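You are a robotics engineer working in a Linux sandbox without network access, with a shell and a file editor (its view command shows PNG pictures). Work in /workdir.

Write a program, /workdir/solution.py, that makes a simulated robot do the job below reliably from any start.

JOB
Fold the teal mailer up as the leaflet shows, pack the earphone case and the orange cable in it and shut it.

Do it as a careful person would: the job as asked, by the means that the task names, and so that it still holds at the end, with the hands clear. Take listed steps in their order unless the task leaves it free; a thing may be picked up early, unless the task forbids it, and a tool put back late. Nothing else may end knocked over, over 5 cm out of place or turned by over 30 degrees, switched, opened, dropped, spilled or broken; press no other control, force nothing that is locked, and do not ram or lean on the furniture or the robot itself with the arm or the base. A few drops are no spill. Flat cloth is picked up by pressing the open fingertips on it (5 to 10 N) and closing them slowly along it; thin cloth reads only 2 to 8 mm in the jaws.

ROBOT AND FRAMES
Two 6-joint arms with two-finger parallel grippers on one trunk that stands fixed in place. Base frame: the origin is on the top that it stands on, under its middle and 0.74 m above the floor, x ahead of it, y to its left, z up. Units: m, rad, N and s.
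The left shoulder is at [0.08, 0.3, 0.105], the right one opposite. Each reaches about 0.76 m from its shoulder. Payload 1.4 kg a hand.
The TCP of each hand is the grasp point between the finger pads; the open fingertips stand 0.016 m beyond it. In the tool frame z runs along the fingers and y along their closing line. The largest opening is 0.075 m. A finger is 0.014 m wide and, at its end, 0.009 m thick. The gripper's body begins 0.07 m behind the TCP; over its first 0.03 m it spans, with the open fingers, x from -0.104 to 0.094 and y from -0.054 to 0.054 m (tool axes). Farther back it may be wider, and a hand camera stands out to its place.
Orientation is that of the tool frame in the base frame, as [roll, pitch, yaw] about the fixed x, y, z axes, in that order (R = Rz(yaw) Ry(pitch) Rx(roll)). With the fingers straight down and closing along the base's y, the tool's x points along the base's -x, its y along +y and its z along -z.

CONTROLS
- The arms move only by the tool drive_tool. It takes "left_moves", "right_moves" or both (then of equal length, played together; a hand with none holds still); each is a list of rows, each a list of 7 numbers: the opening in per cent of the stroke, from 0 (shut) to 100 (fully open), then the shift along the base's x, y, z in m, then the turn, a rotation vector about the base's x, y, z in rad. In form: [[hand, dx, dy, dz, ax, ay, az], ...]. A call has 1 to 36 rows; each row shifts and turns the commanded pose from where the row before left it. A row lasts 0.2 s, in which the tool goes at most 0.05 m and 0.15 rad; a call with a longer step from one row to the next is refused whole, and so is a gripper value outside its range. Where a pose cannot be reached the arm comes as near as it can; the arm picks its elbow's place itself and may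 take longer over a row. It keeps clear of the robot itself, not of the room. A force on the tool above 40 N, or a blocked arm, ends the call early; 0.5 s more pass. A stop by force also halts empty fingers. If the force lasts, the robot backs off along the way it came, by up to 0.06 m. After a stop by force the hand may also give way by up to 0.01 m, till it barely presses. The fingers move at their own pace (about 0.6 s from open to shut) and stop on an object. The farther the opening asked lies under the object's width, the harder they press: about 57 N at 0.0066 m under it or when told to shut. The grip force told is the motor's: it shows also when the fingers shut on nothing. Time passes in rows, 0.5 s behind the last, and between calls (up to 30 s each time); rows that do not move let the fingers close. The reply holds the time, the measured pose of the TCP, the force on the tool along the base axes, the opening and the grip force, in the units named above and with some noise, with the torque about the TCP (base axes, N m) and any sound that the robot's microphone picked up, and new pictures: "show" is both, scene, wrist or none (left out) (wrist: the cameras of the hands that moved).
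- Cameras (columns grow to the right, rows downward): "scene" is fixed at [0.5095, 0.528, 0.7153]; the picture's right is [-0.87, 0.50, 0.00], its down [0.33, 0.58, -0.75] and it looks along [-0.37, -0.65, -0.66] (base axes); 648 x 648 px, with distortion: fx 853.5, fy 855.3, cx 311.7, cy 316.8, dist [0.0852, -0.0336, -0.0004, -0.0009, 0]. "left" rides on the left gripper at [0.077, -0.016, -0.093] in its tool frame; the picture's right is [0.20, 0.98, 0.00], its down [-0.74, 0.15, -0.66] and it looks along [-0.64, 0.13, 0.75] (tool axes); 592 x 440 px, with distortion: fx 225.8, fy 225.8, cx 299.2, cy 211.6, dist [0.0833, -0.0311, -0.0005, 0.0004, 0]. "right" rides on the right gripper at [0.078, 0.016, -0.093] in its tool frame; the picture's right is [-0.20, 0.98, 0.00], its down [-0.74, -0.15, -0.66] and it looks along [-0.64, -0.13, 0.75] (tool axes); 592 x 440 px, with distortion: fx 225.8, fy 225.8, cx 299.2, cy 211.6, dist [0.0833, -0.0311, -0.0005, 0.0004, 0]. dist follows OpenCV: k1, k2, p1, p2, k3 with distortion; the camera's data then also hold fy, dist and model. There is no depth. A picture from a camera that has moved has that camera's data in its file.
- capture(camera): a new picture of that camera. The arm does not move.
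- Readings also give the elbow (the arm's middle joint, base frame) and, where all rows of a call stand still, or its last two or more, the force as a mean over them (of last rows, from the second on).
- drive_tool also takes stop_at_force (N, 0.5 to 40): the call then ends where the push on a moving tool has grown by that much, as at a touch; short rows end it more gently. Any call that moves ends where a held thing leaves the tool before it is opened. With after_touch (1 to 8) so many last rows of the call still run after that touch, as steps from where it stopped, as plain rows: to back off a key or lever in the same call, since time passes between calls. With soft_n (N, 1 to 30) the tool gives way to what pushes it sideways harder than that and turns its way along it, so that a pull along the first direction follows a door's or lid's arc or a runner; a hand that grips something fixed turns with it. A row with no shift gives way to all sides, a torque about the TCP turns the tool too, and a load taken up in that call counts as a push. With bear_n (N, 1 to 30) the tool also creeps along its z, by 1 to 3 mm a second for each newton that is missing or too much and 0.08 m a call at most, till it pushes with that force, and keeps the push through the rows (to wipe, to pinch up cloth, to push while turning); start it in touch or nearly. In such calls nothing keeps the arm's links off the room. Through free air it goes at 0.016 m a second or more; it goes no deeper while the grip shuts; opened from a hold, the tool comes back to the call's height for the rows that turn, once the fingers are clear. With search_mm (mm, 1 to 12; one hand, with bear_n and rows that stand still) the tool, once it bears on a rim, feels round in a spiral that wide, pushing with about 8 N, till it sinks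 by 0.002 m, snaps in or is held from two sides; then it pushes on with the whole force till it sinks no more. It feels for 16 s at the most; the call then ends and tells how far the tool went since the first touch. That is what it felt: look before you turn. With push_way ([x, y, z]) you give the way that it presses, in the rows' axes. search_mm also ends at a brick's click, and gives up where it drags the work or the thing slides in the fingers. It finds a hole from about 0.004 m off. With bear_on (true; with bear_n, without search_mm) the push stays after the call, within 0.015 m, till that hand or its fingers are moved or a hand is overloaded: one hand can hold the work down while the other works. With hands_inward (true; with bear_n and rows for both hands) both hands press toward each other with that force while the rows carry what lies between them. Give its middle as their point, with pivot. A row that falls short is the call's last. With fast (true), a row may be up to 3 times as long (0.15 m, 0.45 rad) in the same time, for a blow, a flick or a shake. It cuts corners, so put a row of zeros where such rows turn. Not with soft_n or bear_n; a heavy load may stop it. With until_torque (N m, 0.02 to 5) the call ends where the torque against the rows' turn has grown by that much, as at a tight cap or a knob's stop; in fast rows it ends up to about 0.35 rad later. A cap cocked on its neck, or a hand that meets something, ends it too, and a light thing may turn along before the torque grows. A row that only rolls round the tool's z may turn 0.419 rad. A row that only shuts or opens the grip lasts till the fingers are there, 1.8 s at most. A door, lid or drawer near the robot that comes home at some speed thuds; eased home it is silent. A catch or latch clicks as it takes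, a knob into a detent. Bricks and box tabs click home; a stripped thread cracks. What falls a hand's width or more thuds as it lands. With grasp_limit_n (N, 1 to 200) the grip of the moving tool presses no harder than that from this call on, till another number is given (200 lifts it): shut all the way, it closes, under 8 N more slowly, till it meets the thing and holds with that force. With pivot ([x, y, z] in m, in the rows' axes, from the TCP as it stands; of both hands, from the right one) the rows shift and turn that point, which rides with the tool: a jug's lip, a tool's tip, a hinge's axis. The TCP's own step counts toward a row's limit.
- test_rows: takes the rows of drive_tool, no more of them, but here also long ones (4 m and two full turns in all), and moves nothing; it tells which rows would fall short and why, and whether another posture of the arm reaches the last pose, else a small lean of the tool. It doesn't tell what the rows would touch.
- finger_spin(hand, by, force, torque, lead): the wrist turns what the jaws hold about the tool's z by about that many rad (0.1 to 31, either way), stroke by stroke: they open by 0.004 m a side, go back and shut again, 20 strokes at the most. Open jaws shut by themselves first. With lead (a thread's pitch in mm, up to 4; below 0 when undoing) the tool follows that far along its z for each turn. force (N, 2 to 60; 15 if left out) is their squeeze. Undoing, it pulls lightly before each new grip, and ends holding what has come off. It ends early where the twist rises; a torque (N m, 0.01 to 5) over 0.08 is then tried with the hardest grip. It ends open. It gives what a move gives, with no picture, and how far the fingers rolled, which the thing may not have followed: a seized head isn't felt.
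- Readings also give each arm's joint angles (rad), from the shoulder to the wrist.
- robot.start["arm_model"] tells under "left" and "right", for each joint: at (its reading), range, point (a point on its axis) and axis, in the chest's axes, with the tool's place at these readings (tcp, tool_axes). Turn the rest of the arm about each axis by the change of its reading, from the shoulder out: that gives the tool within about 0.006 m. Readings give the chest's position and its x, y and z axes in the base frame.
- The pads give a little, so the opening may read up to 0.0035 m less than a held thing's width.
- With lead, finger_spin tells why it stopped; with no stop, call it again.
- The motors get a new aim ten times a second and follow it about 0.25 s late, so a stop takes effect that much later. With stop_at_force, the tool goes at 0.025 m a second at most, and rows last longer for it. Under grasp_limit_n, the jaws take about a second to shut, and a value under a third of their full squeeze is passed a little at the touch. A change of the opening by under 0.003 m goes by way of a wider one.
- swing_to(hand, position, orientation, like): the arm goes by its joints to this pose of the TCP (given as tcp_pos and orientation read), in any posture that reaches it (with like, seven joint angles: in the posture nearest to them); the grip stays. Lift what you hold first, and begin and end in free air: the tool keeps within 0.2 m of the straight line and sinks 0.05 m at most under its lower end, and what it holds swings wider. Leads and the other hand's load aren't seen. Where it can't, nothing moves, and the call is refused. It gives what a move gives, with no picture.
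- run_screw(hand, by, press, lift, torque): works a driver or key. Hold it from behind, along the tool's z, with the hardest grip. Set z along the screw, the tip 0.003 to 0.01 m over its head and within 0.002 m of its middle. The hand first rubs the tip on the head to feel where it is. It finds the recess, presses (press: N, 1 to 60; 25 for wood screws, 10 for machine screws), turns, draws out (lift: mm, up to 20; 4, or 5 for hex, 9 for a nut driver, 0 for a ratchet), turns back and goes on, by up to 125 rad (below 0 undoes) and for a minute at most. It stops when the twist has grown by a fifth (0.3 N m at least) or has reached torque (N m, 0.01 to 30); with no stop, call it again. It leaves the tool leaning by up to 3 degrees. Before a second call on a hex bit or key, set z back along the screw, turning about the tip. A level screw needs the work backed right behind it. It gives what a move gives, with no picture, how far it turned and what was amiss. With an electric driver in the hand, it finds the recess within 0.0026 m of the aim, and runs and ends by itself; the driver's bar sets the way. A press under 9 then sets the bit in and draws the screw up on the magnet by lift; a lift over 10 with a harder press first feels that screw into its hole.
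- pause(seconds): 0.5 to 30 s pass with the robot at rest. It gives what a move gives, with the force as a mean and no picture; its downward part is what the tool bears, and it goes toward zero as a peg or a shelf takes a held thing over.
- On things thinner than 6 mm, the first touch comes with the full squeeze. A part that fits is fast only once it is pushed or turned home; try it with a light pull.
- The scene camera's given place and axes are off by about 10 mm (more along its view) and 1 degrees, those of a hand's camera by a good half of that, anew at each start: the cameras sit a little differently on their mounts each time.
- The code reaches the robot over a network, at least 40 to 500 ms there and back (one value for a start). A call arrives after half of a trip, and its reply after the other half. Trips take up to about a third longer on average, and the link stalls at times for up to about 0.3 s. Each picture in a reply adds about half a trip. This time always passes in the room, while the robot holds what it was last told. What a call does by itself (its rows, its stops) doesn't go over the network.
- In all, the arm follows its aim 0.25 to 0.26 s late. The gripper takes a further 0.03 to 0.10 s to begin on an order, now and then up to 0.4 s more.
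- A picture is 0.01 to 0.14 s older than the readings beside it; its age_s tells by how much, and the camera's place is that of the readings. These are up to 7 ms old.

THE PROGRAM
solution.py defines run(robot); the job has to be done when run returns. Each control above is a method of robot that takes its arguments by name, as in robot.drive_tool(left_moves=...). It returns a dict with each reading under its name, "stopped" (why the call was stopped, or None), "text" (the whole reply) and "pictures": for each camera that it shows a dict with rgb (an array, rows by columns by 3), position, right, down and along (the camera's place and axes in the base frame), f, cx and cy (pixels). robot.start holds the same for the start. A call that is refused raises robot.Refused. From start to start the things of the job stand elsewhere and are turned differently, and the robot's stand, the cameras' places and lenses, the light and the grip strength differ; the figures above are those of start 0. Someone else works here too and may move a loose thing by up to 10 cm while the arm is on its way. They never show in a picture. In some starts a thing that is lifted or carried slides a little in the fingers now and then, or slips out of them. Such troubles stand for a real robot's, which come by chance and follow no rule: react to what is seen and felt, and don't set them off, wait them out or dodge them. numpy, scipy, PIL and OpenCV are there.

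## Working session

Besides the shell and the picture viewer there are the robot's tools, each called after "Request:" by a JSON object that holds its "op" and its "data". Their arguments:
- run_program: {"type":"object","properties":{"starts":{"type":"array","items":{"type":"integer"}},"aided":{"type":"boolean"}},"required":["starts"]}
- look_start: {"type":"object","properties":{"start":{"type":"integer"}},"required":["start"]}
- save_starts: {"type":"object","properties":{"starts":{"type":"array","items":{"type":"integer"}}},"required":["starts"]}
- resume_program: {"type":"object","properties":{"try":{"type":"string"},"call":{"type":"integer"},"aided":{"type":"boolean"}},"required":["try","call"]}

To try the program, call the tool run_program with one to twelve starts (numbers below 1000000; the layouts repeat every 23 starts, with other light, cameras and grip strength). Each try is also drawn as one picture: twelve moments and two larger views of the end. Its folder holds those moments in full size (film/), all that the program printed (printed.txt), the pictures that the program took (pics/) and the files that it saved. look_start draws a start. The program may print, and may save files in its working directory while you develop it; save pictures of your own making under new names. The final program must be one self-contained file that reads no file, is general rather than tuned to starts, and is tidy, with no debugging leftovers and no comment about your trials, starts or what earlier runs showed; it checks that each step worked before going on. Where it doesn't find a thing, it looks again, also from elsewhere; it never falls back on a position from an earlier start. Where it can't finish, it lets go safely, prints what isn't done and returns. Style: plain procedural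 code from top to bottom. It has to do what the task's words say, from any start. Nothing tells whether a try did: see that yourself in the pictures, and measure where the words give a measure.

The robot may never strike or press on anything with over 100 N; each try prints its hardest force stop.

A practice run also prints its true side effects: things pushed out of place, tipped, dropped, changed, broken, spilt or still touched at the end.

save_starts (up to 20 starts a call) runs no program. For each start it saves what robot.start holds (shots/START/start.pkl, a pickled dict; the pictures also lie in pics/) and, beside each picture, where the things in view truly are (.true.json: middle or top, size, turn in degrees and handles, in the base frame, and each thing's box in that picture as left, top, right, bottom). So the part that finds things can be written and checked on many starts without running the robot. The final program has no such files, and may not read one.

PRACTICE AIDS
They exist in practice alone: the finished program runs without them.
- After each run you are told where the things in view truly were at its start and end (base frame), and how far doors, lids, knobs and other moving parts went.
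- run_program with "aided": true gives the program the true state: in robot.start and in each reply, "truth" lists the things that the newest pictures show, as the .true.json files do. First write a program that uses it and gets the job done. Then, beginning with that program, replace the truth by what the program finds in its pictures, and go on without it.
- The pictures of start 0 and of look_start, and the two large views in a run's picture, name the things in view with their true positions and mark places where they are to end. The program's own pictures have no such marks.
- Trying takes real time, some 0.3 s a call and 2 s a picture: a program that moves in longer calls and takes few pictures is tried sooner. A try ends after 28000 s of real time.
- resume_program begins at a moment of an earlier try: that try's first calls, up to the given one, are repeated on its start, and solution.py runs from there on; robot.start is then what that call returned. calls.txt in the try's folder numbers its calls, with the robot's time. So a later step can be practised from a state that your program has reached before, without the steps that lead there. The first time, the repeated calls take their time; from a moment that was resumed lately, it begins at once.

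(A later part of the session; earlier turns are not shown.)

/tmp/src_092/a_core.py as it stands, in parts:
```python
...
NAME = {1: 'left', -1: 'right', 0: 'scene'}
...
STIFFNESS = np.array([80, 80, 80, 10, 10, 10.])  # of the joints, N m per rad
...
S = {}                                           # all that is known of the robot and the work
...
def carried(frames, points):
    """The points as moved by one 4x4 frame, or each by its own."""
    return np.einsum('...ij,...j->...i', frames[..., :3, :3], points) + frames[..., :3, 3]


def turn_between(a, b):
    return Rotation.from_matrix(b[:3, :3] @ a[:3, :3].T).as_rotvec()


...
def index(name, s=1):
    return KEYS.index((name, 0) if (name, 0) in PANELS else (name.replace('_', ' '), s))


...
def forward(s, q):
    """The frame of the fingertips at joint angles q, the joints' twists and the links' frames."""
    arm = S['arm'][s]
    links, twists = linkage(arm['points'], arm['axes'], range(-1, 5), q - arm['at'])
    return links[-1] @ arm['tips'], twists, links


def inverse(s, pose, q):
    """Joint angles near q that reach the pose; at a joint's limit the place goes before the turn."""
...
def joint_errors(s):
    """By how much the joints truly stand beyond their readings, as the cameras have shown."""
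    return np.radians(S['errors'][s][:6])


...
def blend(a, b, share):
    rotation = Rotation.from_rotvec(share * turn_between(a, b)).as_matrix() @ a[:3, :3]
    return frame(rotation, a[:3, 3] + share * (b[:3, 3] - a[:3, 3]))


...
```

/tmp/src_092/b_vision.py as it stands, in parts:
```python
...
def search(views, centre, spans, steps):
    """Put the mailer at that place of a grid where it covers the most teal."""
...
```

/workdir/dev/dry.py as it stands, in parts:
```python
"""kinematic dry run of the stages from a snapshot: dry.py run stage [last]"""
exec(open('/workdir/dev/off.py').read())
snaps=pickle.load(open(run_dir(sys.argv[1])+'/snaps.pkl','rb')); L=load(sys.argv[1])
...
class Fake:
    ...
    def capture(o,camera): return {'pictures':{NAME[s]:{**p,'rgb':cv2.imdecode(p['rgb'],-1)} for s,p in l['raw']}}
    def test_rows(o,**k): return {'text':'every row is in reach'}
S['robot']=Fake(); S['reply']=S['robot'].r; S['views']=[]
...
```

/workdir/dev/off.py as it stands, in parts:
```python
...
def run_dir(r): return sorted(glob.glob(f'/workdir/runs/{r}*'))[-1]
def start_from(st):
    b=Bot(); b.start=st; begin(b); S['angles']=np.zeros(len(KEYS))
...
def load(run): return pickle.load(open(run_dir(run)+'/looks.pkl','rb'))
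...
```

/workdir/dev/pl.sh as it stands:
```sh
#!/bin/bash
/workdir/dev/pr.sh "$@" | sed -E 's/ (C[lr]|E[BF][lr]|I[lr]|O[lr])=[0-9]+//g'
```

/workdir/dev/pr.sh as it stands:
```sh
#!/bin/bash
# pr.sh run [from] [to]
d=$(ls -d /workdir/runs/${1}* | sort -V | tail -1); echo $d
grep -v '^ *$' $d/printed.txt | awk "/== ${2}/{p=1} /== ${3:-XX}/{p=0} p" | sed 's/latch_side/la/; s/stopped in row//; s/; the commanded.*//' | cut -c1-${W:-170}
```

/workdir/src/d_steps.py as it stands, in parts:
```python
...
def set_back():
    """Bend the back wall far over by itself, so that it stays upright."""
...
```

```bash
cd /workdir; cat dev/shim.py | cut -c1-260; cat > /tmp/coll.py <<'E'
exec(open('/workdir/dev/off.py').read())
import re
st=pickle.load(open('/workdir/shots/0/start.pkl','rb')) if os.path.exists('/workdir/shots/0/start.pkl') else None
start_from(st)
d=pickle.load(open('/workdir/runs/093_start25/samples.pkl','rb'))
D=[]
for s,qs,t in d:
    if 'every row' in t: D+=[(s,q,0) for q in qs]; continue
    m=re.search(r'fall short: row ([\d, ]+)\(row (\d+): (.*?);',t)
    if not m: print(t[:100]); continue
    rows=[int(x) for x in m.group(1).replace(',',' ').split()]
    first=int(m.group(2))
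    if 'body' not in m.group(3): continue
    if first==1 and 'another posture' in t: continue
    D+=[(s,q,0) for q in qs[:first-1]]+[(s,qs[first-1],1)]
print(len(D),sum(x[2] for x in D))
pickle.dump(D,open('/tmp/D.pkl','wb'))
print(S['arm'][1]['points'])
E
python3 /tmp/coll.py
```

```text
# ======== development shim ========
import sys, pickle, copy, base64, traceback, time, zlib
np.set_printoptions(precision=1, suppress=True, linewidth=200)
DEV = dict(n=0, truth=None, looks=[], snaps={}, shift=None, log=[])
def _state(): return copy.deepcopy({k: v for k, v in S.items() if k not in ('robot', 'views', 'reply', 'edge_views')})
class Spy:
    def __init__(o, r): o.r = r; o.start = r.start; o.Refused = r.Refused
    def __getattr__(o, name):
        def f(**k):
            out = getattr(o.r, name)(**k); DEV['n'] += 1
            if out.get('truth'): DEV['truth'] = out['truth']
            if out.get('stopped'): print('   STOP', out['stopped'][:110])
            if name != 'test_rows':
                for l in out['text'].split('\n'):
                    if 'out of reach' in l: print('   REACH', l[:5], l.split('can:')[1][:130])
            if out.get('heard'): print('   HEARD', out['heard'])
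            return out
        return f
def _true():
    if not DEV['truth']: return None, np.full(len(KEYS), np.nan), {}
    p, a, by = true_state(DEV['truth'])
    if p is not None and DEV['shift'] is not None:
        p = np.r_[carried(DEV['shift'][0], np.r_[p[:2], 0])[:2], p[2] + DEV['shift'][1]]
    return p, a, by
def _where():
    f = sys._getframe(2)
    return f'{f.f_code.co_name}:{f.f_lineno - f.f_code.co_firstlineno}'
def _I(x): return ','.join(str(int(round(k))) for k in x)
def _report(tag, hands):
    p, a, by = _true(); inv = np.linalg.inv(mailer_frame(S['place'] if p is None else p)); t = ''
    for s in hands:
        tips = fingertips(s); e = inv[:3, :3] @ (tips[:3, 3] - S['goal'][s][0][:3, 3])
        if tag.startswith('insist'): e = inv[:3, :3] @ (tips[:3, 3] - sys._getframe(2).f_locals['step'][s][0][:3, 3])
        t += f" {NAME[s][0]}({_I(carried(inv, tips[:3, 3]))}) e({_I(e)}) w{read_width(s):.0f}"
    m = by.get('teal mailer', {})
    if 'latch' in tag and hands: t += ' t%.0f g%.0f sum%.1f' % (-hands[0] * np.degrees(np.arcsin((inv @ fingertips(hands[0]))[2, 1])), S['reply'][NAME[hands[0]] + '_grasp_force'], sum(a[index(k, hands[0])] for k in ('outer', 'top', 'inner')))
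    print(f"[{DEV['n']}] {tag}{t} |", '' if p is None else _I(p), 'tilt%d' % m['tilt'] if m.get('tilt') else '', _changed(a))
def _changed(a):
    last = DEV.setdefault('shown', np.zeros(len(KEYS))); new = np.abs(a - last) >= 1.5; last[new] = a[new]
    return ' '.join(f'{n}={x:.0f}' for n, x, k in sorted(zip(SHORT, a, new)) if k)
_move, _look, _calibrate, _spot = move, look, calibrate, spot
def move(*steps, **k):
    tag = _where()
    try: _move(*steps, **k)
    finally: _report(tag, [s for s in (1, -1) if any(s in w for w in steps)])
    if tag in PICS:
        take(1, -1, 0); DEV['log'][-1]['tag'] = 'pic ' + tag
def _keep(views): return [{k: (np.clip(np.dstack(x) - 6, 0, 255).astype(np.uint8) if k == 'rgb' else x) for k, x in v.items() if k not in ('teal', 'hidden')} for v in views]
_take = take
def take(*sides):
    wait(0.5); out = []; DEV['raw'] = []
    for s in sides:
        pic = S['robot'].capture(camera=NAME[s])['pictures'][NAME[s]]; out.append(make_view(s, pic))
        DEV['raw'].append((s, {**pic, 'rgb': cv2.imencode('.png', pic['rgb'])[1]}))
    DEV['log'].append(dict(n=DEV['n'], raw=DEV['raw'], reply={k: v for k, v in S['reply'].items() if k not in ('pictures', 'truth')}, state=_state(), true=_true(), tag=_where()))
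    return out
def look(*args, **k):
    tag = _where(); i = len(DEV['log']); t0 = time.process_time()
    DEV['q'] = out = []
    try: _look(*args, **k)
    except Trouble: print('LOOK FAILED', tag, out); raise
    finally: DEV['log'][i].update(look=(args, k), tag=tag)
    p, a, by = _true()
    if p is None: print(f"[{DEV['n']}] LOOK {tag}", _I(S['place']), show_angles(S['angles']), out); return out
    if TRUTH:
        S['place'] = p; S['angles'] = np.where(np.isnan(a), S['angles'], a)
        print(f"[{DEV['n']}] LOOK {tag}", _I(p), show_angles(S['angles']))
    else:
        print(f"[{DEV['n']}] LOOK {tag}", _I(p), show_angles(a), '|| off', _I(S['place'] - p), show_angles(S['angles'] - a, 8), out)
    return out
_fit = fit
def fit(*a, **k):
    out = _fit(*a, **k)
    if k.get('learn'): print('FIT %.2f' % out)
    return out
def calibrate(*a):
    try: _calibrate(*a)
    finally:
        DEV['shift'] = None; p = _true()[0]
        if p is not None: DEV['shift'] = (mailer_frame(S['place']) @ np.linalg.inv(mailer_frame(p)), S['place'][2] - p[2])
        print('CAL', S['place'], p, 'edge', S.get('edge'), S['errors'][1][:6], S['errors'][-1][:6], S['errors'][0][6:])
def spot(thing, views):
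    out = _spot(thing, views); t = _true()[2].get(thing)
    print('   SPOT', thing, out, t and (_I(carried(DEV['shift'][0], np.array(t['centre']) * 1000)), round(t['yaw'] + DEV['shift'][1])))
    return out
NAMES = 'find park edge back front setback earsL earsR sideL sideR centre case cable lid end'.split()
_attempt, _run, _begin, _judge = attempt, run, begin, judge
def judge(*a):
    DEV['q'].append(round(float(_judge(*a)), 2)); return DEV['q'][-1]
DEV['q'] = []
class Done(Exception): pass
def _snap(name): DEV['snaps'][name] = (name, _state() | {'joints0': np.array(S['reply']['left_joint angles'])}, DEV['n'], DEV['shift'], S['reply']['t'])
def attempt(*step):
    name = NAMES[JOB.index(step)]
    if JOB.index(step) < DEV['first'] or name in SKIP: return True
    _snap(name)
    if DEV.get('done'): raise Done
    print('==', name, DEV['n'], 't%.0f' % S['reply']['t']); DEV['done'] = name == LAST
    return _attempt(*step)
def begin(spy):
    DEV['first'] = 0
    if RESUME:
        blobs = pickle.loads(zlib.decompress(base64.b64decode(RESUME)))
        name, st, n, shift, _ = min(blobs, key=lambda b: abs(b[4] - spy.start['t']) + np.abs(b[1]['joints0'] - np.array(spy.start.get('left_joint angles'))).sum())
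        S.update(clicks=0, latched=set(), adrift=set(), edge_views=[]); S['left edge'] = 335; S.update(st); S.update(robot=spy, reply=spy.start, views=[]); DEV.update(n=n, shift=shift, first=NAMES.index(name))
    else: _begin(spy)
def run(robot):
    DEV['truth'] = robot.start.get('truth')
    try: _run(Spy(robot))
    except Done: pass
    except Exception: print('FAILED', traceback.format_exc()[-600:])
    p, a, by = _true(); print('END', DEV['n'], 't%.0f' % S['reply']['t'], p, show_angles(a))
    pickle.dump(DEV['log'], open('looks.pkl', 'wb')); pickle.dump(DEV['snaps'], open('snaps.pkl', 'wb'))
    print(' ' * 3000)
3591 131
[[ 60.  300.2  64.2]
 [ 80.  300.  105.1]
 [193.7 299.3 343.4]
 [445.8 297.5 351.9]
 [484.2 297.3 277.3]
 [444.2 297.2 242.6]]
```

```bash
cd /workdir; cat > /tmp/coll2.py <<'E'
exec(open('/workdir/dev/off.py').read())
from scipy.optimize import minimize
st=pickle.load(open('/workdir/shots/0/start.pkl','rb')); start_from(st)
D=pickle.load(open('/tmp/D.pkl','rb'))
T=[];H=[];y=[];Q=[]
for s,q,c in D:
    tips,_,links=forward(s,q); m=np.diag([1,s,1,1.]); T.append(m@tips@m); H.append(carried(links,S['arm'][s]['points'])*[1,s,1]); y.append(c); Q.append(q*[s,1,1,1,s,s] )
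T=np.array(T);H=np.array(H);y=np.array(y);Q=np.array(Q)
np.set_printoptions(precision=0)
for i in np.flatnonzero(y)[:60]:
    print(T[i,:3,3],'z',100*T[i,:3,2],'x',100*T[i,:3,0],'h3',H[i,3],'h4',H[i,4],'h5',H[i,5],np.degrees(Q[i]))
pickle.dump((T,H,y,Q),open('/tmp/T.pkl','wb'))
E
python3 /tmp/coll2.py
```

```text
[145. 377.  12.] z [ 47. -11. -87.] x [-72.  52. -46.] h3 [ 88. 370. 267.] h4 [104. 412. 197.] h5 [106. 371. 163.] [ -68.  -48.  155.   69.   61. -100.]
[209. 205.  25.] z [ 10. -41. -91.] x [-60.  70. -38.] h3 [200. 255. 281.] h4 [254. 238. 218.] h5 [220. 235. 177.] [ 18. -26. 144.  49.  69. -31.]
[142. 141.  65.] z [  5. -60. -79.] x [-80.  46. -40.] h3 [142. 249. 296.] h4 [198. 213. 245.] h5 [169. 211. 201.] [ 32. -42. 147.  50.  61.   3.]
[159. 191.  19.] z [ 22. -59. -78.] x [ -1.  80. -60.] h3 [ 85. 285. 251.] h4 [147. 247. 210.] h5 [126. 243. 161.] [ 32. -66. 161.  52.  67. -47.]
[111. 320.  -5.] z [-15. -51. -85.] x [-99.   8.  13.] h3 [207. 435. 211.] h4 [207. 435. 127.] h5 [176. 393. 116.] [-42.  -4. 146.  66.  74. -49.]
[170. 331.  98.] z [ 14. -21. -97.] x [  6.  98. -20.] h3 [136. 324. 359.] h4 [179. 338. 288.] h5 [146. 319. 251.] [ -17.  -44.  133.   87.   76. -109.]
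[240. 398.  87.] z [ 85.  33. -41.] x [-51.  30. -81.] h3 [ 46. 293. 229.] h4 [120. 332. 234.] h5 [135. 336. 184.] [-28. -87. 165.  36.  84. -30.]
[160. 367.  67.] z [ 73. -30. -61.] x [-68. -24. -70.] h3 [ 53. 468. 275.] h4 [ 53. 467. 191.] h5 [ 80. 422. 189.] [-93. -21. 142.  87.  44. -99.]
[122. 146.  94.] z [ -8. -57. -82.] x [-55.  71. -44.] h3 [142. 234. 334.] h4 [190. 195. 278.] h5 [158. 199. 235.] [ 39. -39. 137.  62.  61. -14.]
[167. 407.  49.] z [ 14.   6. -99.] x [ -9. 100.   4.] h3 [135. 347. 302.] h4 [178. 374. 235.] h5 [150. 355. 194.] [ -32.  -44.  146.   69.   88. -117.]
[205. 114.  22.] z [ 71.  -6. -70.] x [-29.  88. -37.] h3 [ 85. 101. 240.] h4 [ 92.  47. 175.] h5 [112.  84. 142.] [ 83.  -8. 142.  34. 134.  15.]
[173. 314.  66.] z [   2.    3. -100.] x [-100.   -5.   -2.] h3 [212. 310. 325.] h4 [253. 313. 252.] h5 [214. 311. 216.] [ -4. -27. 134.  72.  92.  -1.]
[232. 232.  40.] z [ 47. -32. -82.] x [-76.  33. -56.] h3 [140. 285. 279.] h4 [212. 271. 237.] h5 [196. 266. 187.] [ 11. -46. 152.  42.  77. -10.]
[142. 256.  -2.] z [ 72. -56. -42.] x [-70. -56. -45.] h3 [ 26. 445. 134.] h4 [ 36. 403.  62.] h5 [ 66. 363.  81.] [-103.    7.  164.   68.   55. -101.]
[174. 278.  43.] z [   9.    1. -100.] x [-99.  14.  -8.] h3 [196. 270. 304.] h4 [240. 260. 233.] h5 [204. 269. 195.] [ 13. -30. 141.  65.  92.   4.]
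[165. 287.  10.] z [ 29. -59. -76.] x [-76.  34. -55.] h3 [159. 393. 245.] h4 [174. 407. 163.] h5 [156. 360. 147.] [-43. -26. 153.  68.  51. -80.]
[176. 416.  27.] z [-41.  26. -87.] x [39. 92.  9.] h3 [263. 332. 252.] h4 [271. 333. 169.] h5 [220. 337. 153.] [  -9.   -9.  139.   72.  109. -117.]
[225. 178.  78.] z [ 69. -34. -64.] x [  4.  90. -43.] h3 [ 79. 246. 271.] h4 [106. 173. 241.] h5 [120. 189. 192.] [ 70. -54. 155.  38. 122. -24.]
[175. 289.  81.] z [-13. -17. -98.] x [ 55.  81. -21.] h3 [183. 283. 343.] h4 [214. 279. 266.] h5 [171. 278. 235.] [   8.  -34.  133.   87.   79. -117.]
[142. 126.  87.] z [  3. -88. -48.] x [-91.  17. -37.] h3 [150. 285. 261.] h4 [212. 274. 206.] h5 [177. 249. 175.] [ 10. -42. 155.  46.  31.  -1.]
[143.  88.  16.] z [ 17. -77. -61.] x [-76.  29. -58.] h3 [106. 256. 204.] h4 [164. 200. 183.] h5 [151. 191. 132.] [ 44. -48. 170.  11.  64.  21.]
[176. 312.  40.] z [ 17. -37. -91.] x [  6.  93. -37.] h3 [142. 339. 299.] h4 [177. 356. 224.] h5 [147. 326. 192.] [ -26.  -44.  147.   77.   66. -117.]
[163. 208.  38.] z [-24. -49. -84.] x [-82.  56. -10.] h3 [258. 272. 269.] h4 [282. 269. 189.] h5 [235. 257. 167.] [  8. -12. 138.  66.  59. -31.]
[163. 331. 129.] z [ 64. -15. -75.] x [ -4.  97. -23.] h3 [ 18. 348. 338.] h4 [ 68. 292. 300.] h5 [ 69. 311. 251.] [ 49. -79. 137.  87. 113. -41.]
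[151. 172. 121.] z [ 54. -33. -77.] x [ 22.  94. -25.] h3 [ 45. 214. 345.] h4 [ 35. 155. 286.] h5 [ 60. 180. 247.] [100. -43. 136.  70. 126.  -4.]
[180. 248.  66.] z [ 23. -49. -84.] x [-65.  57. -51.] h3 [152. 312. 315.] h4 [204. 319. 250.] h5 [174. 297. 213.] [ -7. -43. 143.  69.  59. -49.]
[143. 126.  49.] z [ 84. -37. -39.] x [-40.   5. -91.] h3 [  2. 185. 234.] h4 [-12. 157. 156.] h5 [ 36. 179. 147.] [117. -27. 156.  58. 157. 104.]
[123. 417.  41.] z [  -2.    3. -100.] x [-89.  46.   3.] h3 [164. 391. 298.] h4 [194. 417. 224.] h5 [164. 392. 188.] [-41. -30. 142.  68.  92. -68.]
[244. 205.  25.] z [ 30. -78. -55.] x [-95. -28. -12.] h3 [229. 361. 205.] h4 [269. 375. 133.] h5 [242. 334. 112.] [-20.  -7. 151.  35.  33.  -6.]
[183. 126.  57.] z [-11. -85. -52.] x [-90.  30. -31.] h3 [238. 270. 240.] h4 [281. 263. 169.] h5 [239. 239. 148.] [ 10. -13. 146.  43.  31. -17.]
[180. 202.  56.] z [ 61. -13. -78.] x [-30.  88. -38.] h3 [ 77. 208. 288.] h4 [ 88. 150. 229.] h5 [102. 183. 190.] [ 80. -43. 149.  57. 125.   9.]
[159. 230.  49.] z [ -5. -54. -84.] x [-55.  72. -42.] h3 [197. 296. 297.] h4 [233. 295. 221.] h5 [191. 278. 193.] [  2. -30. 142.  71.  58. -57.]
[203. 269.  89.] z [ 50. -40. -77.] x [-57.  51. -64.] h3 [103. 311. 325.] h4 [170. 328. 277.] h5 [154. 305. 232.] [-14. -55. 143.  65.  60. -47.]
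[214. 127. 106.] z [ 58. -66. -48.] x [-41.  27. -87.] h3 [ 79. 282. 268.] h4 [139. 223. 267.] h5 [146. 213. 216.] [ 44. -66. 157.  27.  86.   6.]
[136. 225.  12.] z [-50. -27. -83.] x [ 14.  92. -38.] h3 [249. 222. 248.] h4 [256. 220. 165.] h5 [204. 224. 151.] [ 22.  -8. 140.  72.  64. -87.]
[158. 178.  90.] z [ 70. -26. -66.] x [-49.  50. -71.] h3 [ 53. 224. 315.] h4 [ 47. 166. 255.] h5 [ 76. 195. 220.] [ 95. -47. 144.  67. 136.  51.]
[136. 311.  56.] z [-12. -74. -67.] x [-97.  24.  -9.] h3 [237. 470. 238.] h4 [222. 456. 156.] h5 [197. 410. 159.] [-44.   2. 133.  87.  63. -71.]
[140. 319.  86.] z [-41.  -0. -91.] x [-80.  48.  36.] h3 [282. 298. 305.] h4 [287. 298. 221.] h5 [237. 298. 206.] [  1.  -9. 127.  87.  90. -28.]
[107. 401.  33.] z [ 29.  -7. -95.] x [-96.  -6. -29.] h3 [ 95. 416. 295.] h4 [106. 455. 222.] h5 [105. 414. 188.] [-73. -35. 145.  69.  72. -71.]
[150.  95.  95.] z [-17. -92. -37.] x [-64.  38. -66.] h3 [182. 256. 260.] h4 [244. 234. 207.] h5 [203. 214. 179.] [ 20. -30. 151.  36.  23. -21.]
[125. 121.  79.] z [ -7. -83. -55.] x [-55.  49. -68.] h3 [130. 268. 275.] h4 [193. 239. 228.] h5 [159. 224. 190.] [ 25. -48. 153.  47.  38. -20.]
[166. 352.  45.] z [ 26. -60. -76.] x [-88. -47.   7.] h3 [174. 513. 247.] h4 [174. 513. 163.] h5 [167. 461. 155.] [-62.   0. 133.  75.  59. -40.]
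[181. 214.  81.] z [ 71. -20. -68.] x [-32. -94.  -6.] h3 [ 40. 332. 266.] h4 [ 81. 267. 233.] h5 [ 90. 285. 184.] [ 58. -87. 155.  73. 120. 117.]
[186. 151.  89.] z [ 20. -55. -81.] x [-23.  78. -58.] h3 [128. 243. 327.] h4 [184. 196. 285.] h5 [166. 198. 235.] [ 40. -43. 140.  51.  73. -28.]
[149. 333.  88.] z [   4.    2. -100.] x [-54.  84.  -0.] h3 [162. 293. 346.] h4 [204. 290. 274.] h5 [166. 293. 237.] [  4. -39. 135.  82.  91. -53.]
[116. 192.  53.] z [-29. -25. -92.] x [-71.  70.   3.] h3 [207. 203. 295.] h4 [233. 186. 218.] h5 [190. 199. 189.] [ 33. -20. 137.  69.  68. -12.]
[147. 249.  18.] z [ 46. -63. -63.] x [-86. -14. -49.] h3 [116. 400. 221.] h4 [117. 401. 137.] h5 [116. 349. 133.] [-61. -30. 160.  77.  45. -75.]
[202. 303.  92.] z [ 38. -53. -76.] x [-92. -10. -39.] h3 [178. 410. 323.] h4 [201. 432. 245.] h5 [185. 386. 223.] [-43. -25. 133.  77.  50. -46.]
[208. 160.  50.] z [ 45. -40. -80.] x [-65.  46. -60.] h3 [121. 243. 282.] h4 [176. 191. 247.] h5 [169. 198. 195.] [ 43. -46. 151.  37.  91.   6.]
[140. 168.  77.] z [ 49. -67. -56.] x [-31.  47. -83.] h3 [ 57. 328. 262.] h4 [ 66. 246. 248.] h5 [ 81. 247. 197.] [ 83. -85. 157.  56. 114.  16.]
[133. 365.  46.] z [ 48. -52. -71.] x [-88. -25. -41.] h3 [ 89. 510. 258.] h4 [ 88. 504. 174.] h5 [100. 452. 170.] [-82.  -8. 137.  83.  57. -85.]
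[154. 302.  34.] z [ 68.  -6. -73.] x [-66.  39. -64.] h3 [ 42. 272. 265.] h4 [ 77. 327. 212.] h5 [ 81. 294. 171.] [-57. -86. 156.  87.  53. -74.]
[111. 385.   3.] z [-27. -51. -82.] x [-55.  78. -31.] h3 [212. 477. 228.] h4 [206. 470. 145.] h5 [175. 427. 139.] [ -49.    1.  137.   77.   83. -112.]
[121. 124.  94.] z [ 49. -37. -78.] x [ 40.  90. -18.] h3 [ 18. 171. 318.] h4 [  1. 117. 256.] h5 [ 30. 140. 219.] [108. -31. 138.  59. 126.  -8.]
[152. 338.  67.] z [ -1. -27. -96.] x [ -1.  96. -27.] h3 [162. 351. 330.] h4 [188. 364. 251.] h5 [153. 337. 223.] [ -26.  -37.  137.   87.   76. -117.]
[161. 343.  82.] z [ 33. -13. -93.] x [ -6.  99. -16.] h3 [ 87. 316. 333.] h4 [135. 344. 270.] h5 [114. 320. 228.] [ -30.  -58.  141.   84.   74. -113.]
[147. 224.  39.] z [ 63. -33. -70.] x [-54.  46. -70.] h3 [ 58. 287. 269.] h4 [ 48. 227. 211.] h5 [ 76. 253. 174.] [ 99. -70. 157.  75. 133.  55.]
[176. 290.  93.] z [ 42. -30. -86.] x [-87.  14. -47.] h3 [119. 330. 343.] h4 [171. 356. 283.] h5 [152. 329. 242.] [-27. -49. 138.  75.  63. -36.]
[206. 360.  47.] z [ 74. -17. -65.] x [-33.  74. -58.] h3 [ 79. 347. 265.] h4 [ 98. 395. 199.] h5 [110. 353. 169.] [ -68.  -57.  157.   70.   41. -117.]
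[181. 235.  67.] z [ 14. -35. -93.] x [ 11.  93. -34.] h3 [133. 267. 324.] h4 [186. 243. 264.] h5 [156. 246. 220.] [ 24. -46. 142.  68.  75. -68.]
```

```bash
cd /workdir; cat > /tmp/coll3.py <<'E'
import pickle,numpy as np
from scipy.optimize import minimize
np.set_printoptions(precision=0,suppress=True,linewidth=200)
T,H,y,Q=pickle.load(open('/tmp/T.pkl','rb'))
def seg(P,a,b):
    d=b-a; t=np.clip(((P-a)*d).sum(-1)/(d*d).sum(-1),0,1); return np.linalg.norm(P-a-t[...,None]*d,axis=-1)
def clear(x,T,H,parts=False):
    C=x[:-6].reshape(-1,4); h,r2,r3,r4,r5,cx=x[-6:]
    P=np.einsum('nij,kj->nki',T[:,:3,:3],C[:,:3])+T[:,None,:3,3]
    P=np.concatenate([P,H[:,4:6]],1); R=np.r_[C[:,3],r4,r5]
    d=np.concatenate([seg(P,np.array([cx,300,-50.]),np.array([cx,300,h]))-R, seg(P,H[:,None,1],H[:,None,2])-R-r2, seg(P,np.array([0,0,0.]),np.array([0,0,800.]))-R-r3],1)
    return d if parts else -4*np.log(np.exp(-np.clip(d,-200,400)/4).sum(1))
if __name__=='__main__':
    x0=np.array([[0,0,-40,70],[-60,0,-100,70],[0,45,-100,70],[0,-45,-100,70],[70,-16,-120,70],[0,0,-140,80]],float).ravel()
    x0=np.r_[x0,105,-10,-20,70,70,60]
    near=clear(x0,T,H)<110; T,H,y=T[near],H[near],y[near]; print(near.sum(),y.sum())
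    def loss(x):
        c=clear(x,T,H)/5; return (np.where(y,3,1)*np.logaddexp(0,np.where(y,c,-c))).sum()+(((x-x0)/25)**2).sum()
    r=minimize(loss,x0,method='L-BFGS-B',options=dict(maxfun=30000)); x=r.x; print(r.fun); print(x[:-6].reshape(-1,4),x[-6:])
    c=clear(x,T,H); print('pos',np.percentile(c[y==1],[5,25,50,75,90,95,100])); print('neg',np.percentile(c[y==0],[0,0.5,1,2,5,10]))
    print(np.bincount(clear(x,T,H,True)[y==1].argmin(1)))
    pickle.dump(x,open('/workdir/dev/coll.pkl','wb'))
E
python3 /tmp/coll3.py
```

```text
2494 131
224.1280610404393
[[  -5.  -31.  -25.   62.]
 [ -60.  -17.  -74.   97.]
 [  -4.   35.  -99.   58.]
 [  -3.  -52.  -77.   59.]
 [  69.  -19. -138.   67.]
 [  -7.    8. -156.   89.]] [102.   6. -36.  71.  93.  66.]
pos [-46. -28. -15.  -8.  -1.   6.  37.]
neg [-32.  -6.  -2.   2.   9.  16.]
[ 1  0  0  2  1  0  0  0  7 20  1 18 53 18  0  8  0  0  0  0  0  0  1  1]
```

```bash
cd /workdir; cat > dev/clear.py <<'E'
_CX=pickle.load(open('/workdir/dev/coll.pkl','rb'))
def _seg(P,a,b):
    d=b-a; t=np.clip(((P-a)*d).sum(-1)/(d*d).sum(-1),0,1); return np.linalg.norm(P-a-t[...,None]*d,axis=-1)
def clearance(s,q):
    tips,_,links=forward(s,q); m=np.diag([1,s,1,1.]); T=m@tips@m; H=carried(links,S['arm'][s]['points'])*[1,s,1]
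    x=_CX; C=x[:-6].reshape(-1,4); h,r2,r3,r4,r5,cx=x[-6:]
    P=np.r_[C[:,:3]@T[:3,:3].T+T[:3,3],H[4:6]]; R=np.r_[C[:,3],r4,r5]
    d=np.r_[_seg(P,np.array([cx,300,-50.]),np.array([cx,300,h]))-R,_seg(P,H[1],H[2])-R-r2,_seg(P,np.zeros(3),np.array([0,0,800.]))-R-r3]
    return -4*np.log(np.exp(-np.clip(d,-200,400)/4).sum())
E
cat > dev/feas.py <<'E'
"""feasibility of a stage as a function of the mailer's place"""
exec(open('/workdir/dev/off.py').read()); exec(open('/workdir/dev/clear.py').read())
import copy
REC={}
def move(*steps,speed=40,**o):
    f=sys._getframe(1)
    while f.f_code.co_name in ('press_down','push_home','carry','insist','<lambda>'): f=f.f_back
    tag=f'{f.f_code.co_name}:{f.f_lineno-f.f_code.co_firstlineno}'
    for step in steps:
        for s in (1,-1):
            if s not in step: continue
            a=S['goal'][s][0]; n=max(1,int(np.linalg.norm(turn_between(a,step[s][0]))/0.5+np.linalg.norm((a-step[s][0])[:3,3])/80))
            for sh in np.arange(1,n+1)/n:
                g=blend(a,step[s][0],sh); q=S['posture'][s]=inverse(s,g,S['posture'][s]); tips=forward(s,q)[0]
                _,tw,_=forward(s,q); F=step[s][2]; tq=tw@np.r_[F,np.cross(tips[:3,3],F)]/1000
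                c=clearance(s,q+tq/STIFFNESS-joint_errors(s)); e=np.linalg.norm(tips[:3,3]-g[:3,3]); an=np.degrees(np.linalg.norm(turn_between(tips,g)))
                r=REC.setdefault((tag,s),[999,0,0]); r[0]=min(r[0],c)
                if sh==1: r[1]=max(r[1],e); r[2]=max(r[2],an)
            S['goal'][s]=step[s]
def fingertips(s): return S['goal'][s][0]
def wait(x): pass
def settle(): pass
def take(*a): return []
def take_stock(s): pass
def read_width(s): return 9
def look(side=0,**k):
    for n,d in k.items():
        for s in [side] if side else [1,-1]: S['angles'][index(n,s)]=d
def require(c,w): pass
def holds(*a): return True
def state(run,stage):
    snaps=pickle.load(open(run_dir(run)+'/snaps.pkl','rb')); S.clear(); S.update(clicks=0,latched=set(),adrift=set()); S.update(copy.deepcopy(snaps[stage][1])); REC.clear()
def worst(lim=12,ang=6):
    return ' '.join(f"{t}{NAME[s][0]}({r[0]:.0f},{r[1]:.0f},{r[2]:.0f})" for (t,s),r in REC.items() if r[0]<lim or r[1]>1.5 or r[2]>ang)
def summary(): 
    v=np.array(list(REC.values())); return v[:,0].min(),v[:,1].max(),v[:,2].max()
E
cat > /tmp/f1.py <<'E'
exec(open('/workdir/dev/feas.py').read())
for d in sorted(glob.glob('/workdir/runs/092*')):
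    r=d.split('/')[-1]
    try: state(r,'setback')
    except KeyError: continue
    p=S['place'].copy(); set_back(); print(r,p,round(S['edge']),worst())
print()
for x in (350,335,320,305,295):
  for y,yaw in ((32,0),(32,10),(60,0),(60,10),(60,20),(90,0),(90,10),(90,20)):
    state('092_start25','setback'); S['errors']={s:np.zeros(12) for s in NAME}; S['place']=np.array([x,y,yaw],float); set_back(); print(x,y,yaw,worst())
E
python3 /tmp/f1.py
```

```text
092_start25 [352.2  29.1   3.6] 365 
092_start41 [342.7  22.4  -0.3] 357 set_back:9r(10,0,0)
092_start42 [319.9  24.8  -6.8] 347 set_back:9r(-21,0,0) set_back:18r(6,0,0)
092_start51 [341.2  27.4   1.9] 353 set_back:9r(9,0,0)
092_start52 [349.   29.5   1.6] 357 
092_start54 [362.3  27.9   4. ] 367 
092_start56 [350.2  30.5   0.6] 365 
092_start57 [343.9  31.6   1.9] 356 set_back:9r(10,0,0)
092_start59 [362.2  31.2   1.5] 375 
092_start60 [350.   25.9   2.8] 364 set_back:9r(6,0,0)
092_start67 [341.8  30.2   1.3] 358 set_back:9r(9,0,0)
092_start68 [352.6  29.3   2. ] 366 

350 32 0 
350 32 10 
350 60 0 
350 60 10 
350 60 20 
350 90 0 
350 90 10 
350 90 20 
335 32 0 set_back:9r(4,0,0) set_back:18r(12,0,0)
335 32 10 
335 60 0 
335 60 10 
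335 60 20 
335 90 0 
335 90 10 
335 90 20 
320 32 0 set_back:9r(-3,0,0) set_back:18r(2,0,0)
320 32 10 set_back:9r(5,0,2)
320 60 0 set_back:9r(3,0,0)
320 60 10 
320 60 20 
320 90 0 
320 90 10 
320 90 20 
305 32 0 set_back:9r(-17,0,0) set_back:18r(-7,0,0)
305 32 10 set_back:9r(-6,0,2) set_back:18r(9,0,0)
305 60 0 set_back:9r(-10,0,0) set_back:18r(9,0,0)
305 60 10 set_back:9r(9,0,1)
305 60 20 set_back:9l(4,0,0) set_back:19l(2,0,0)
305 90 0 set_back:9r(6,0,0)
305 90 10 
305 90 20 set_back:9l(7,0,0) set_back:19l(3,0,0)
295 32 0 set_back:9r(-25,0,0) set_back:18r(-13,0,0)
295 32 10 set_back:9r(-13,0,2) set_back:18r(1,0,0)
295 60 0 set_back:9r(-18,0,0) set_back:12r(10,0,0) set_back:18r(1,0,0)
295 60 10 set_back:9r(3,0,0)
295 60 20 set_back:9l(-4,0,0) set_back:19l(-6,0,0)
295 90 0 set_back:9r(-1,0,0) set_back:12r(11,0,0)
295 90 10 
295 90 20 set_back:9l(-1,0,0) set_back:11l(6,0,0) set_back:19l(-6,0,0)
```

```bash
cd /workdir; ls shots/17 shots/17/pics; python3 - <<'E'
import json,glob
seen={}
for f in sorted(glob.glob('shots/17/pics/*.true.json')):
    d=json.load(open(f))
    for t in (d if isinstance(d,list) else d.get('things',d)):
        if isinstance(t,dict) and t['name'] not in seen:
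            seen[t['name']]=1; print({k:v for k,v in t.items() if k in('name','centre','middle','size','yaw','turn','top')})
E
```

```text
shots/17:
pics
start.pkl

shots/17/pics:
000_left.json
000_left.png
000_left.true.json
000_right.json
000_right.png
000_right.true.json
000_scene.json
000_scene.png
000_scene.true.json
{'name': 'teal mailer', 'centre': [0.151, -0.102, 0.002], 'size': [0.186, 0.113, 0.003], 'yaw': 113.0}
{'name': 'earphone case', 'centre': [0.151, 0.207, 0.01], 'size': [0.062, 0.046, 0.02], 'yaw': 90.0}
{'name': 'teal mailer inside', 'top': [0.147, -0.103, 0.003], 'size': [0.142, 0.086], 'yaw': 113.0}
{'name': 'orange cable', 'centre': [0.187, -0.385, 0.009], 'size': [0.102, 0.029, 0.019], 'yaw': 162.0}
{'name': 'yellow cloth', 'centre': [0.131, -0.615, 0.006]}
{'name': 'blue towel', 'centre': [-0.143, -0.617, 0.01]}
{'name': 'teal mailer right front ear', 'centre': [0.185, 0.038, 0.002]}
{'name': 'teal mailer left inner wall', 'centre': [0.228, -0.28, 0.002]}
{'name': 'teal mailer left wall top', 'centre': [0.214, -0.249, 0.002]}
{'name': 'teal mailer right inner wall', 'centre': [0.074, 0.076, 0.002]}
{'name': 'teal mailer right wall top', 'centre': [0.087, 0.045, 0.002]}
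{'name': 'teal mailer left lid wing', 'centre': [0.032, -0.268, 0.002]}
{'name': 'teal mailer left back ear', 'centre': [0.117, -0.242, 0.002]}
{'name': 'teal mailer front wall', 'centre': [0.231, -0.067, 0.002]}
{'name': 'teal mailer right outer wall', 'centre': [0.101, 0.013, 0.002]}
{'name': 'teal mailer left outer wall', 'centre': [0.2, -0.217, 0.002]}
```

Request:
{"op": "look_start", "data": {"start": 17}}

```text
t: 0.0
left_tcp_pos: [0.3935, 0.2967, 0.1138]
left_orientation: [-3.138, -0.037, -3.14]
left_wrist_force: [0.8, 0.4, -0.7]
left_wrist_torque: [-0.03, 0.0, -0.01]
left_gripper_width: 0.075
left_grasp_force: 0.1
left_joint angles: [0.007, 0.447, 0.0, 1.328, 1.403, 1.566, 0.007]
left_elbow: [0.1931, 0.2997, 0.347]
right_tcp_pos: [0.1877, -0.6305, 0.118]
right_orientation: [-3.12, -0.002, 3.138]
right_wrist_force: [0.2, -0.3, -0.6]
right_wrist_torque: [-0.03, 0.0, 0.01]
right_gripper_width: 0.075
right_grasp_force: 0.0
right_joint angles: [-1.086, 0.372, 0.0, 1.41, 1.34, 1.583, -1.082]
right_elbow: [0.1158, -0.4011, 0.3498]
chest position: [0.0001, -0.0001, 0.1049]
chest axes: [[1.0, 0.0, 0.0], [0.0, 1.0, 0.0], [0.0, 0.0, 1.0]]
pictures: runs/094_start17/pics/000_scene.png, runs/094_start17/pics/000_right.png, runs/094_start17/pics/000_left.png
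```

View /workdir/runs/094_start17/pics/000_scene.png

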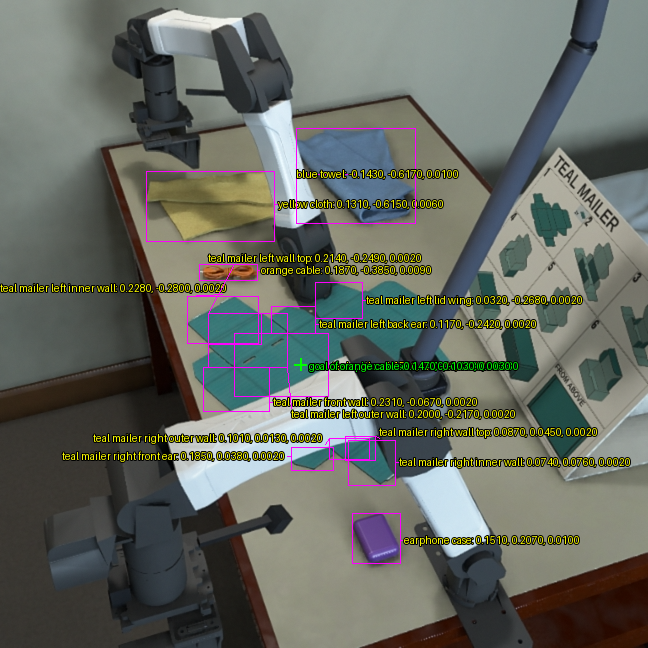

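```bash
cd /workdir; python3 - <<'E'
import json,glob,pickle
for n in range(23):
    seen={}
    for f in sorted(glob.glob(f'shots/{n}/pics/*.true.json')):
        d=json.load(open(f))
        for t in (d if isinstance(d,list) else d.get('things',d)):
            if isinstance(t,dict) and t['name'] not in seen and (not t['name'].startswith('teal mailer ')):
                seen[t['name']]=([int(1000*x) for x in t.get('centre',t.get('top'))[:2]],t.get('yaw'))
    print(n,'; '.join(f"{k.split()[-1]} {v[0]} {v[1] if v[1] is not None else ''}" for k,v in sorted(seen.items())))
E
W=200 dev/pl.sh 092_start25 back | head -40
```

```text
0 case [202, 185] 103.0; cable [159, -437] -174.0; mailer [174, -49] 110.0; cloth [181, -615] 
1 case [202, 360] 111.0; mailer [215, 88] 58.0; cloth [181, -465] 
2 towel [-93, -617] ; case [153, 230] 104.0; cable [181, -431] -164.0; mailer [172, -20] 127.0; cloth [181, -615] 
3 towel [-93, -617] ; case [152, 198] 94.0; cable [210, -423] -168.0; mailer [227, -77] 86.0; cloth [181, -615] 
4 towel [-93, -617] ; case [141, 194] 129.0; cable [242, -416] -162.0; mailer [212, -90] 70.0; cloth [181, -615] 
5 towel [-93, -617] ; case [168, 185] 120.0; cable [144, -433] 154.0; mailer [240, -95] 106.0; cloth [181, -615] 
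6 case [165, 182] 92.0; cable [152, -439] 156.0; mailer [208, -114] 101.0
7 towel [-93, -567] ; case [153, 225] 95.0; cable [188, -385] 154.0; mailer [171, -112] 116.0; cloth [181, -565] 
8 towel [-93, -617] ; case [196, 221] 85.0; cable [142, -425] -155.0; mailer [185, -133] 81.0; cloth [181, -615] 
9 case [128, 187] 129.0; cable [155, -442] 168.0; mailer [250, -163] 95.0; cloth [181, -615] 
10 towel [-93, -617] ; case [114, 174] 78.0; cable [206, -419] -145.0; mailer [232, -33] 95.0; cloth [181, -615] 
11 case [147, 177] 77.0; cable [149, -448] -159.0; mailer [231, -186] 55.0
12 towel [-93, -617] ; case [196, 227] 74.0; cable [254, -411] -178.0; mailer [220, -61] 79.0; cloth [181, -615] 
13 towel [-93, -617] ; case [140, 186] 88.0; cable [196, -425] -176.0; mailer [227, -117] 98.0; cloth [181, -615] 
14 towel [-93, -617] ; case [205, 201] 113.0; cable [211, -439] -172.0; mailer [239, -132] 124.0; cloth [181, -615] 
15 case [208, 341] 81.0; cable [255, -263] 170.0; mailer [247, 70] 121.0; cloth [181, -465] 
16 towel [-93, -617] ; case [148, 215] 98.0; cable [228, -438] 178.0; mailer [182, -76] 77.0; cloth [181, -615] 
17 towel [-143, -617] ; case [151, 207] 90.0; cable [187, -385] 162.0; mailer [151, -102] 113.0; cloth [131, -615] 
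18 towel [-93, -617] ; cable [213, -431] -179.0; mailer [192, -151] 69.0; cloth [181, -615] 
19 case [131, 174] 73.0; cable [136, -447] -179.0; mailer [257, -153] 69.0
20 towel [-93, -617] ; case [157, 198] 109.0; cable [184, -409] 170.0; mailer [191, -44] 64.0; cloth [181, -615] 
21 towel [-93, -617] ; case [174, 173] 111.0; cable [136, -423] 153.0; mailer [245, -119] 109.0; cloth [181, -615] 
22 towel [-93, -617] ; case [115, 187] 81.0; cable [161, -430] 148.0; mailer [205, -60] 91.0; cloth [181, -615] 
/workdir/runs/092_start25
== back 67 t82
[68] raise_back:17 l(103,60,27) e(-1,0,2) w0 r(-161,-140,46) e(0,0,1) w75 | 343,29,1  
[69] raise_back:19 l(99,60,-14) e(0,-1,5) w0 | 347,29,0 tilt16 
[70] raise_back:20 r(-166,-93,47) e(0,0,2) w75 | 347,29,0 tilt16 
[71] raise_back:21 l(2,60,42) e(-2,-1,-3) w0 | 346,29,0 tilt8 
[72] press_down:2 l(3,62,1) e(-2,1,-1) w0 | 345,28,0  B=7 L=2 Wr=10
[73] raise_back:23 r(-101,-81,105) e(1,-1,0) w75 | 345,29,0  B=52
[74] raise_back:26 l(9,110,17) e(-1,-2,1) w0 | 345,29,0  
[75] press_down:2 l(9,112,1) e(-1,0,-1) w0 | 345,29,0  
[76] raise_back:28 r(49,-74,53) e(-9,-6,8) w75 | 353,29,3  B=142 EBl=-9 EBr=-9 L=12 Wr=28
[77] raise_back:30 r(-78,-163,115) e(-3,1,-2) w75 | 353,29,3  B=72 EBl=-1 EBr=-0 Wr=12
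[78] raise_back:32 l(18,166,121) e(-1,0,-4) w75 r(1,-164,125) e(0,0,0) w75 | 353,28,4  
[82] LOOK raise_back:33 353,28,4 B=72 F=-2 Wr=12 || off 0,1,0  [0.93]
== front 82 t128
[83] raise_front:8 l(-18,-13,25) e(-3,1,0) w0 r(137,-50,19) e(-2,-1,-1) w0 | 353,28,4  L=1
[84] press_down:2 l(-21,-10,1) e(-6,4,-1) w0 | 353,28,4  
[85] raise_front:11 r(116,-35,-27) e(6,-1,1) w0 | 353,28,4  
[86] raise_front:12 r(25,-37,25) e(10,-2,-4) w0 | 353,28,4  EFl=-15 EFr=-15 F=142
[87] push_home:4 r(25,-37,26) e(15,-2,5) w0 | 353,28,4  EFl=-18 EFr=-18
[88] push_home:4 r(24,-36,22) e(13,-2,2) w0 | 353,28,3  EFl=-26 EFr=-26 F=146
[89] push_home:4 r(20,-38,16) e(10,-4,-4) w0 | 353,28,3  EFl=-38 EFr=-36 F=150
[91] raise_front:16 r(86,-32,93) e(-2,0,0) w0 | 353,28,3  EFl=-22 EFr=-18 F=90
[92] raise_front:18 l(18,166,123) e(-1,0,-2) w74 r(22,-164,124) e(-1,0,-1) w75 | 353,28,3  
[96] LOOK raise_front:20 353,28,3 B=72 EFl=-22 EFr=-18 F=89 Wr=12 || off 0,1,1  [0.89]
== setback 96 t168
[97] set_back:9 l(-4,123,26) e(0,0,1) w0 r(-97,-165,42) e(0,1,0) w0 | 353,28,3  
[98] press_down:2 l(-3,125,1) e(-1,1,-1) w0 | 353,27,4  
[99] set_back:12 r(-98,-60,40) e(0,-2,-2) w0 | 353,27,4  
[100] set_back:13 r(-23,-63,21) e(-12,-5,7) w0 | 354,27,4  B=144 EBl=-13 EBr=-13
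[102] set_back:16 r(-89,-59,45) e(0,-1,-1) w0 | 354,27,4  B=96 EBl=-36 EBr=-36 F=72 L=-0 Wr=9
[103] set_back:18 r(-43,-208,100) e(-1,0,0) w0 | 354,27,4  
[104] set_back:19 l(19,165,122) e(-1,-1,-3) w75 r(17,-164,124) e(-1,-1,-1) w75 | 354,27,4  
[108] LOOK set_back:20 354,27,4 B=96 EBl=-36 EBr=-36 EFl=-22 EFr=-18 F=72 Wr=9 || off 0,0,0  [0.9]
== earsL 108 t208
[109] grip_front:3 r(57,-44,22) e(-1,-1,0) w2 | 353,24,6 tilt1 B=93 F=86
[113] LOOK grip_front:5 353,24,6 B=93 EBr=-35 EFl=-22 EFr=-18 F=86 Wr=9 || off 0,0,0  [0.87]
[114] carry:6 l(8,197,99) e(-2,-1,-1) w0 r(58,-47,23) e(3,3,1) w2 | 343,2,3 tilt1 
[118] LOOK fold_ears:5 343,2,3 B=92 EBr=-35 EFl=-22 EFr=-18 F=87 Wr=9 || off -1,-1,0  [0.77]
[119] fold_back_ear:5 l(-109,123,16) e(-1,0,-2) w0 | 344,2,3 tilt1 EBl=-45
```

```bash
cd /workdir; cat > /tmp/f2.py <<'E'
exec(open('/workdir/dev/feas.py').read())
def bring_to_edge(): pass
def calibrate(p,v):
    for x in p: move(x)
def spot(t,v): return np.array({'earphone case':(232,295,100,.8),'orange cable':(200,-420,70,.8)}[t],float)
def reachable(*a): return True
S['views']=[]
for name,fn in (('edge',calibrate_at_edge),('back',raise_back),('front',raise_front)):
  for place in ((348,32,0),(298,135,0),(298,150,0),(285,135,0)):
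    state('092_start25',name); S['views']=[]; S['errors']={s:np.zeros(12) for s in NAME}; S['place']=np.array(place,float); fn(); print(name,place,worst())
for name,fn,a in (('earsL',fold_ears,1),('earsR',fold_ears,-1)):
  for e in (365,345,325,315,300):
    state('092_start25',name); S['edge']=e; S['errors']={s:np.zeros(12) for s in NAME}; S['place']=np.array([e-17,0,0],float); S['angles'][:]=0; fn(a); print(name,e,worst())
E
python3 /tmp/f2.py
```

```text
edge (348, 32, 0) 
edge (298, 135, 0) 
edge (298, 150, 0) calibrate:1l(61,1,7)
edge (285, 135, 0) 
back (348, 32, 0) 
back (298, 135, 0) raise_back:23r(75,1,9) raise_back:28r(159,1,10) raise_back:30r(100,1,11)
back (298, 150, 0) raise_back:23r(68,1,10) raise_back:28r(168,1,12) raise_back:30r(113,1,13) raise_back:32l(73,1,7)
back (285, 135, 0) raise_back:23r(65,1,10) raise_back:28r(154,1,11) raise_back:30r(92,1,12)
front (348, 32, 0) 
front (298, 135, 0) 
front (298, 150, 0) 
front (285, 135, 0) 
earsL 365 
earsL 345 fold_back_ear:5l(3,0,0)
earsL 325 fold_back_ear:5l(-14,0,0)
earsL 315 fold_back_ear:5l(-22,0,0)
earsL 300 fold_back_ear:5l(-32,0,0) fold_back_ear:7l(7,0,0)
earsR 365 
earsR 345 fold_back_ear:5r(3,0,0)
earsR 325 fold_back_ear:5r(-14,0,0)
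earsR 315 fold_back_ear:5r(-22,0,0)
earsR 300 fold_back_ear:5r(-32,0,0) fold_back_ear:7r(7,0,0)
```

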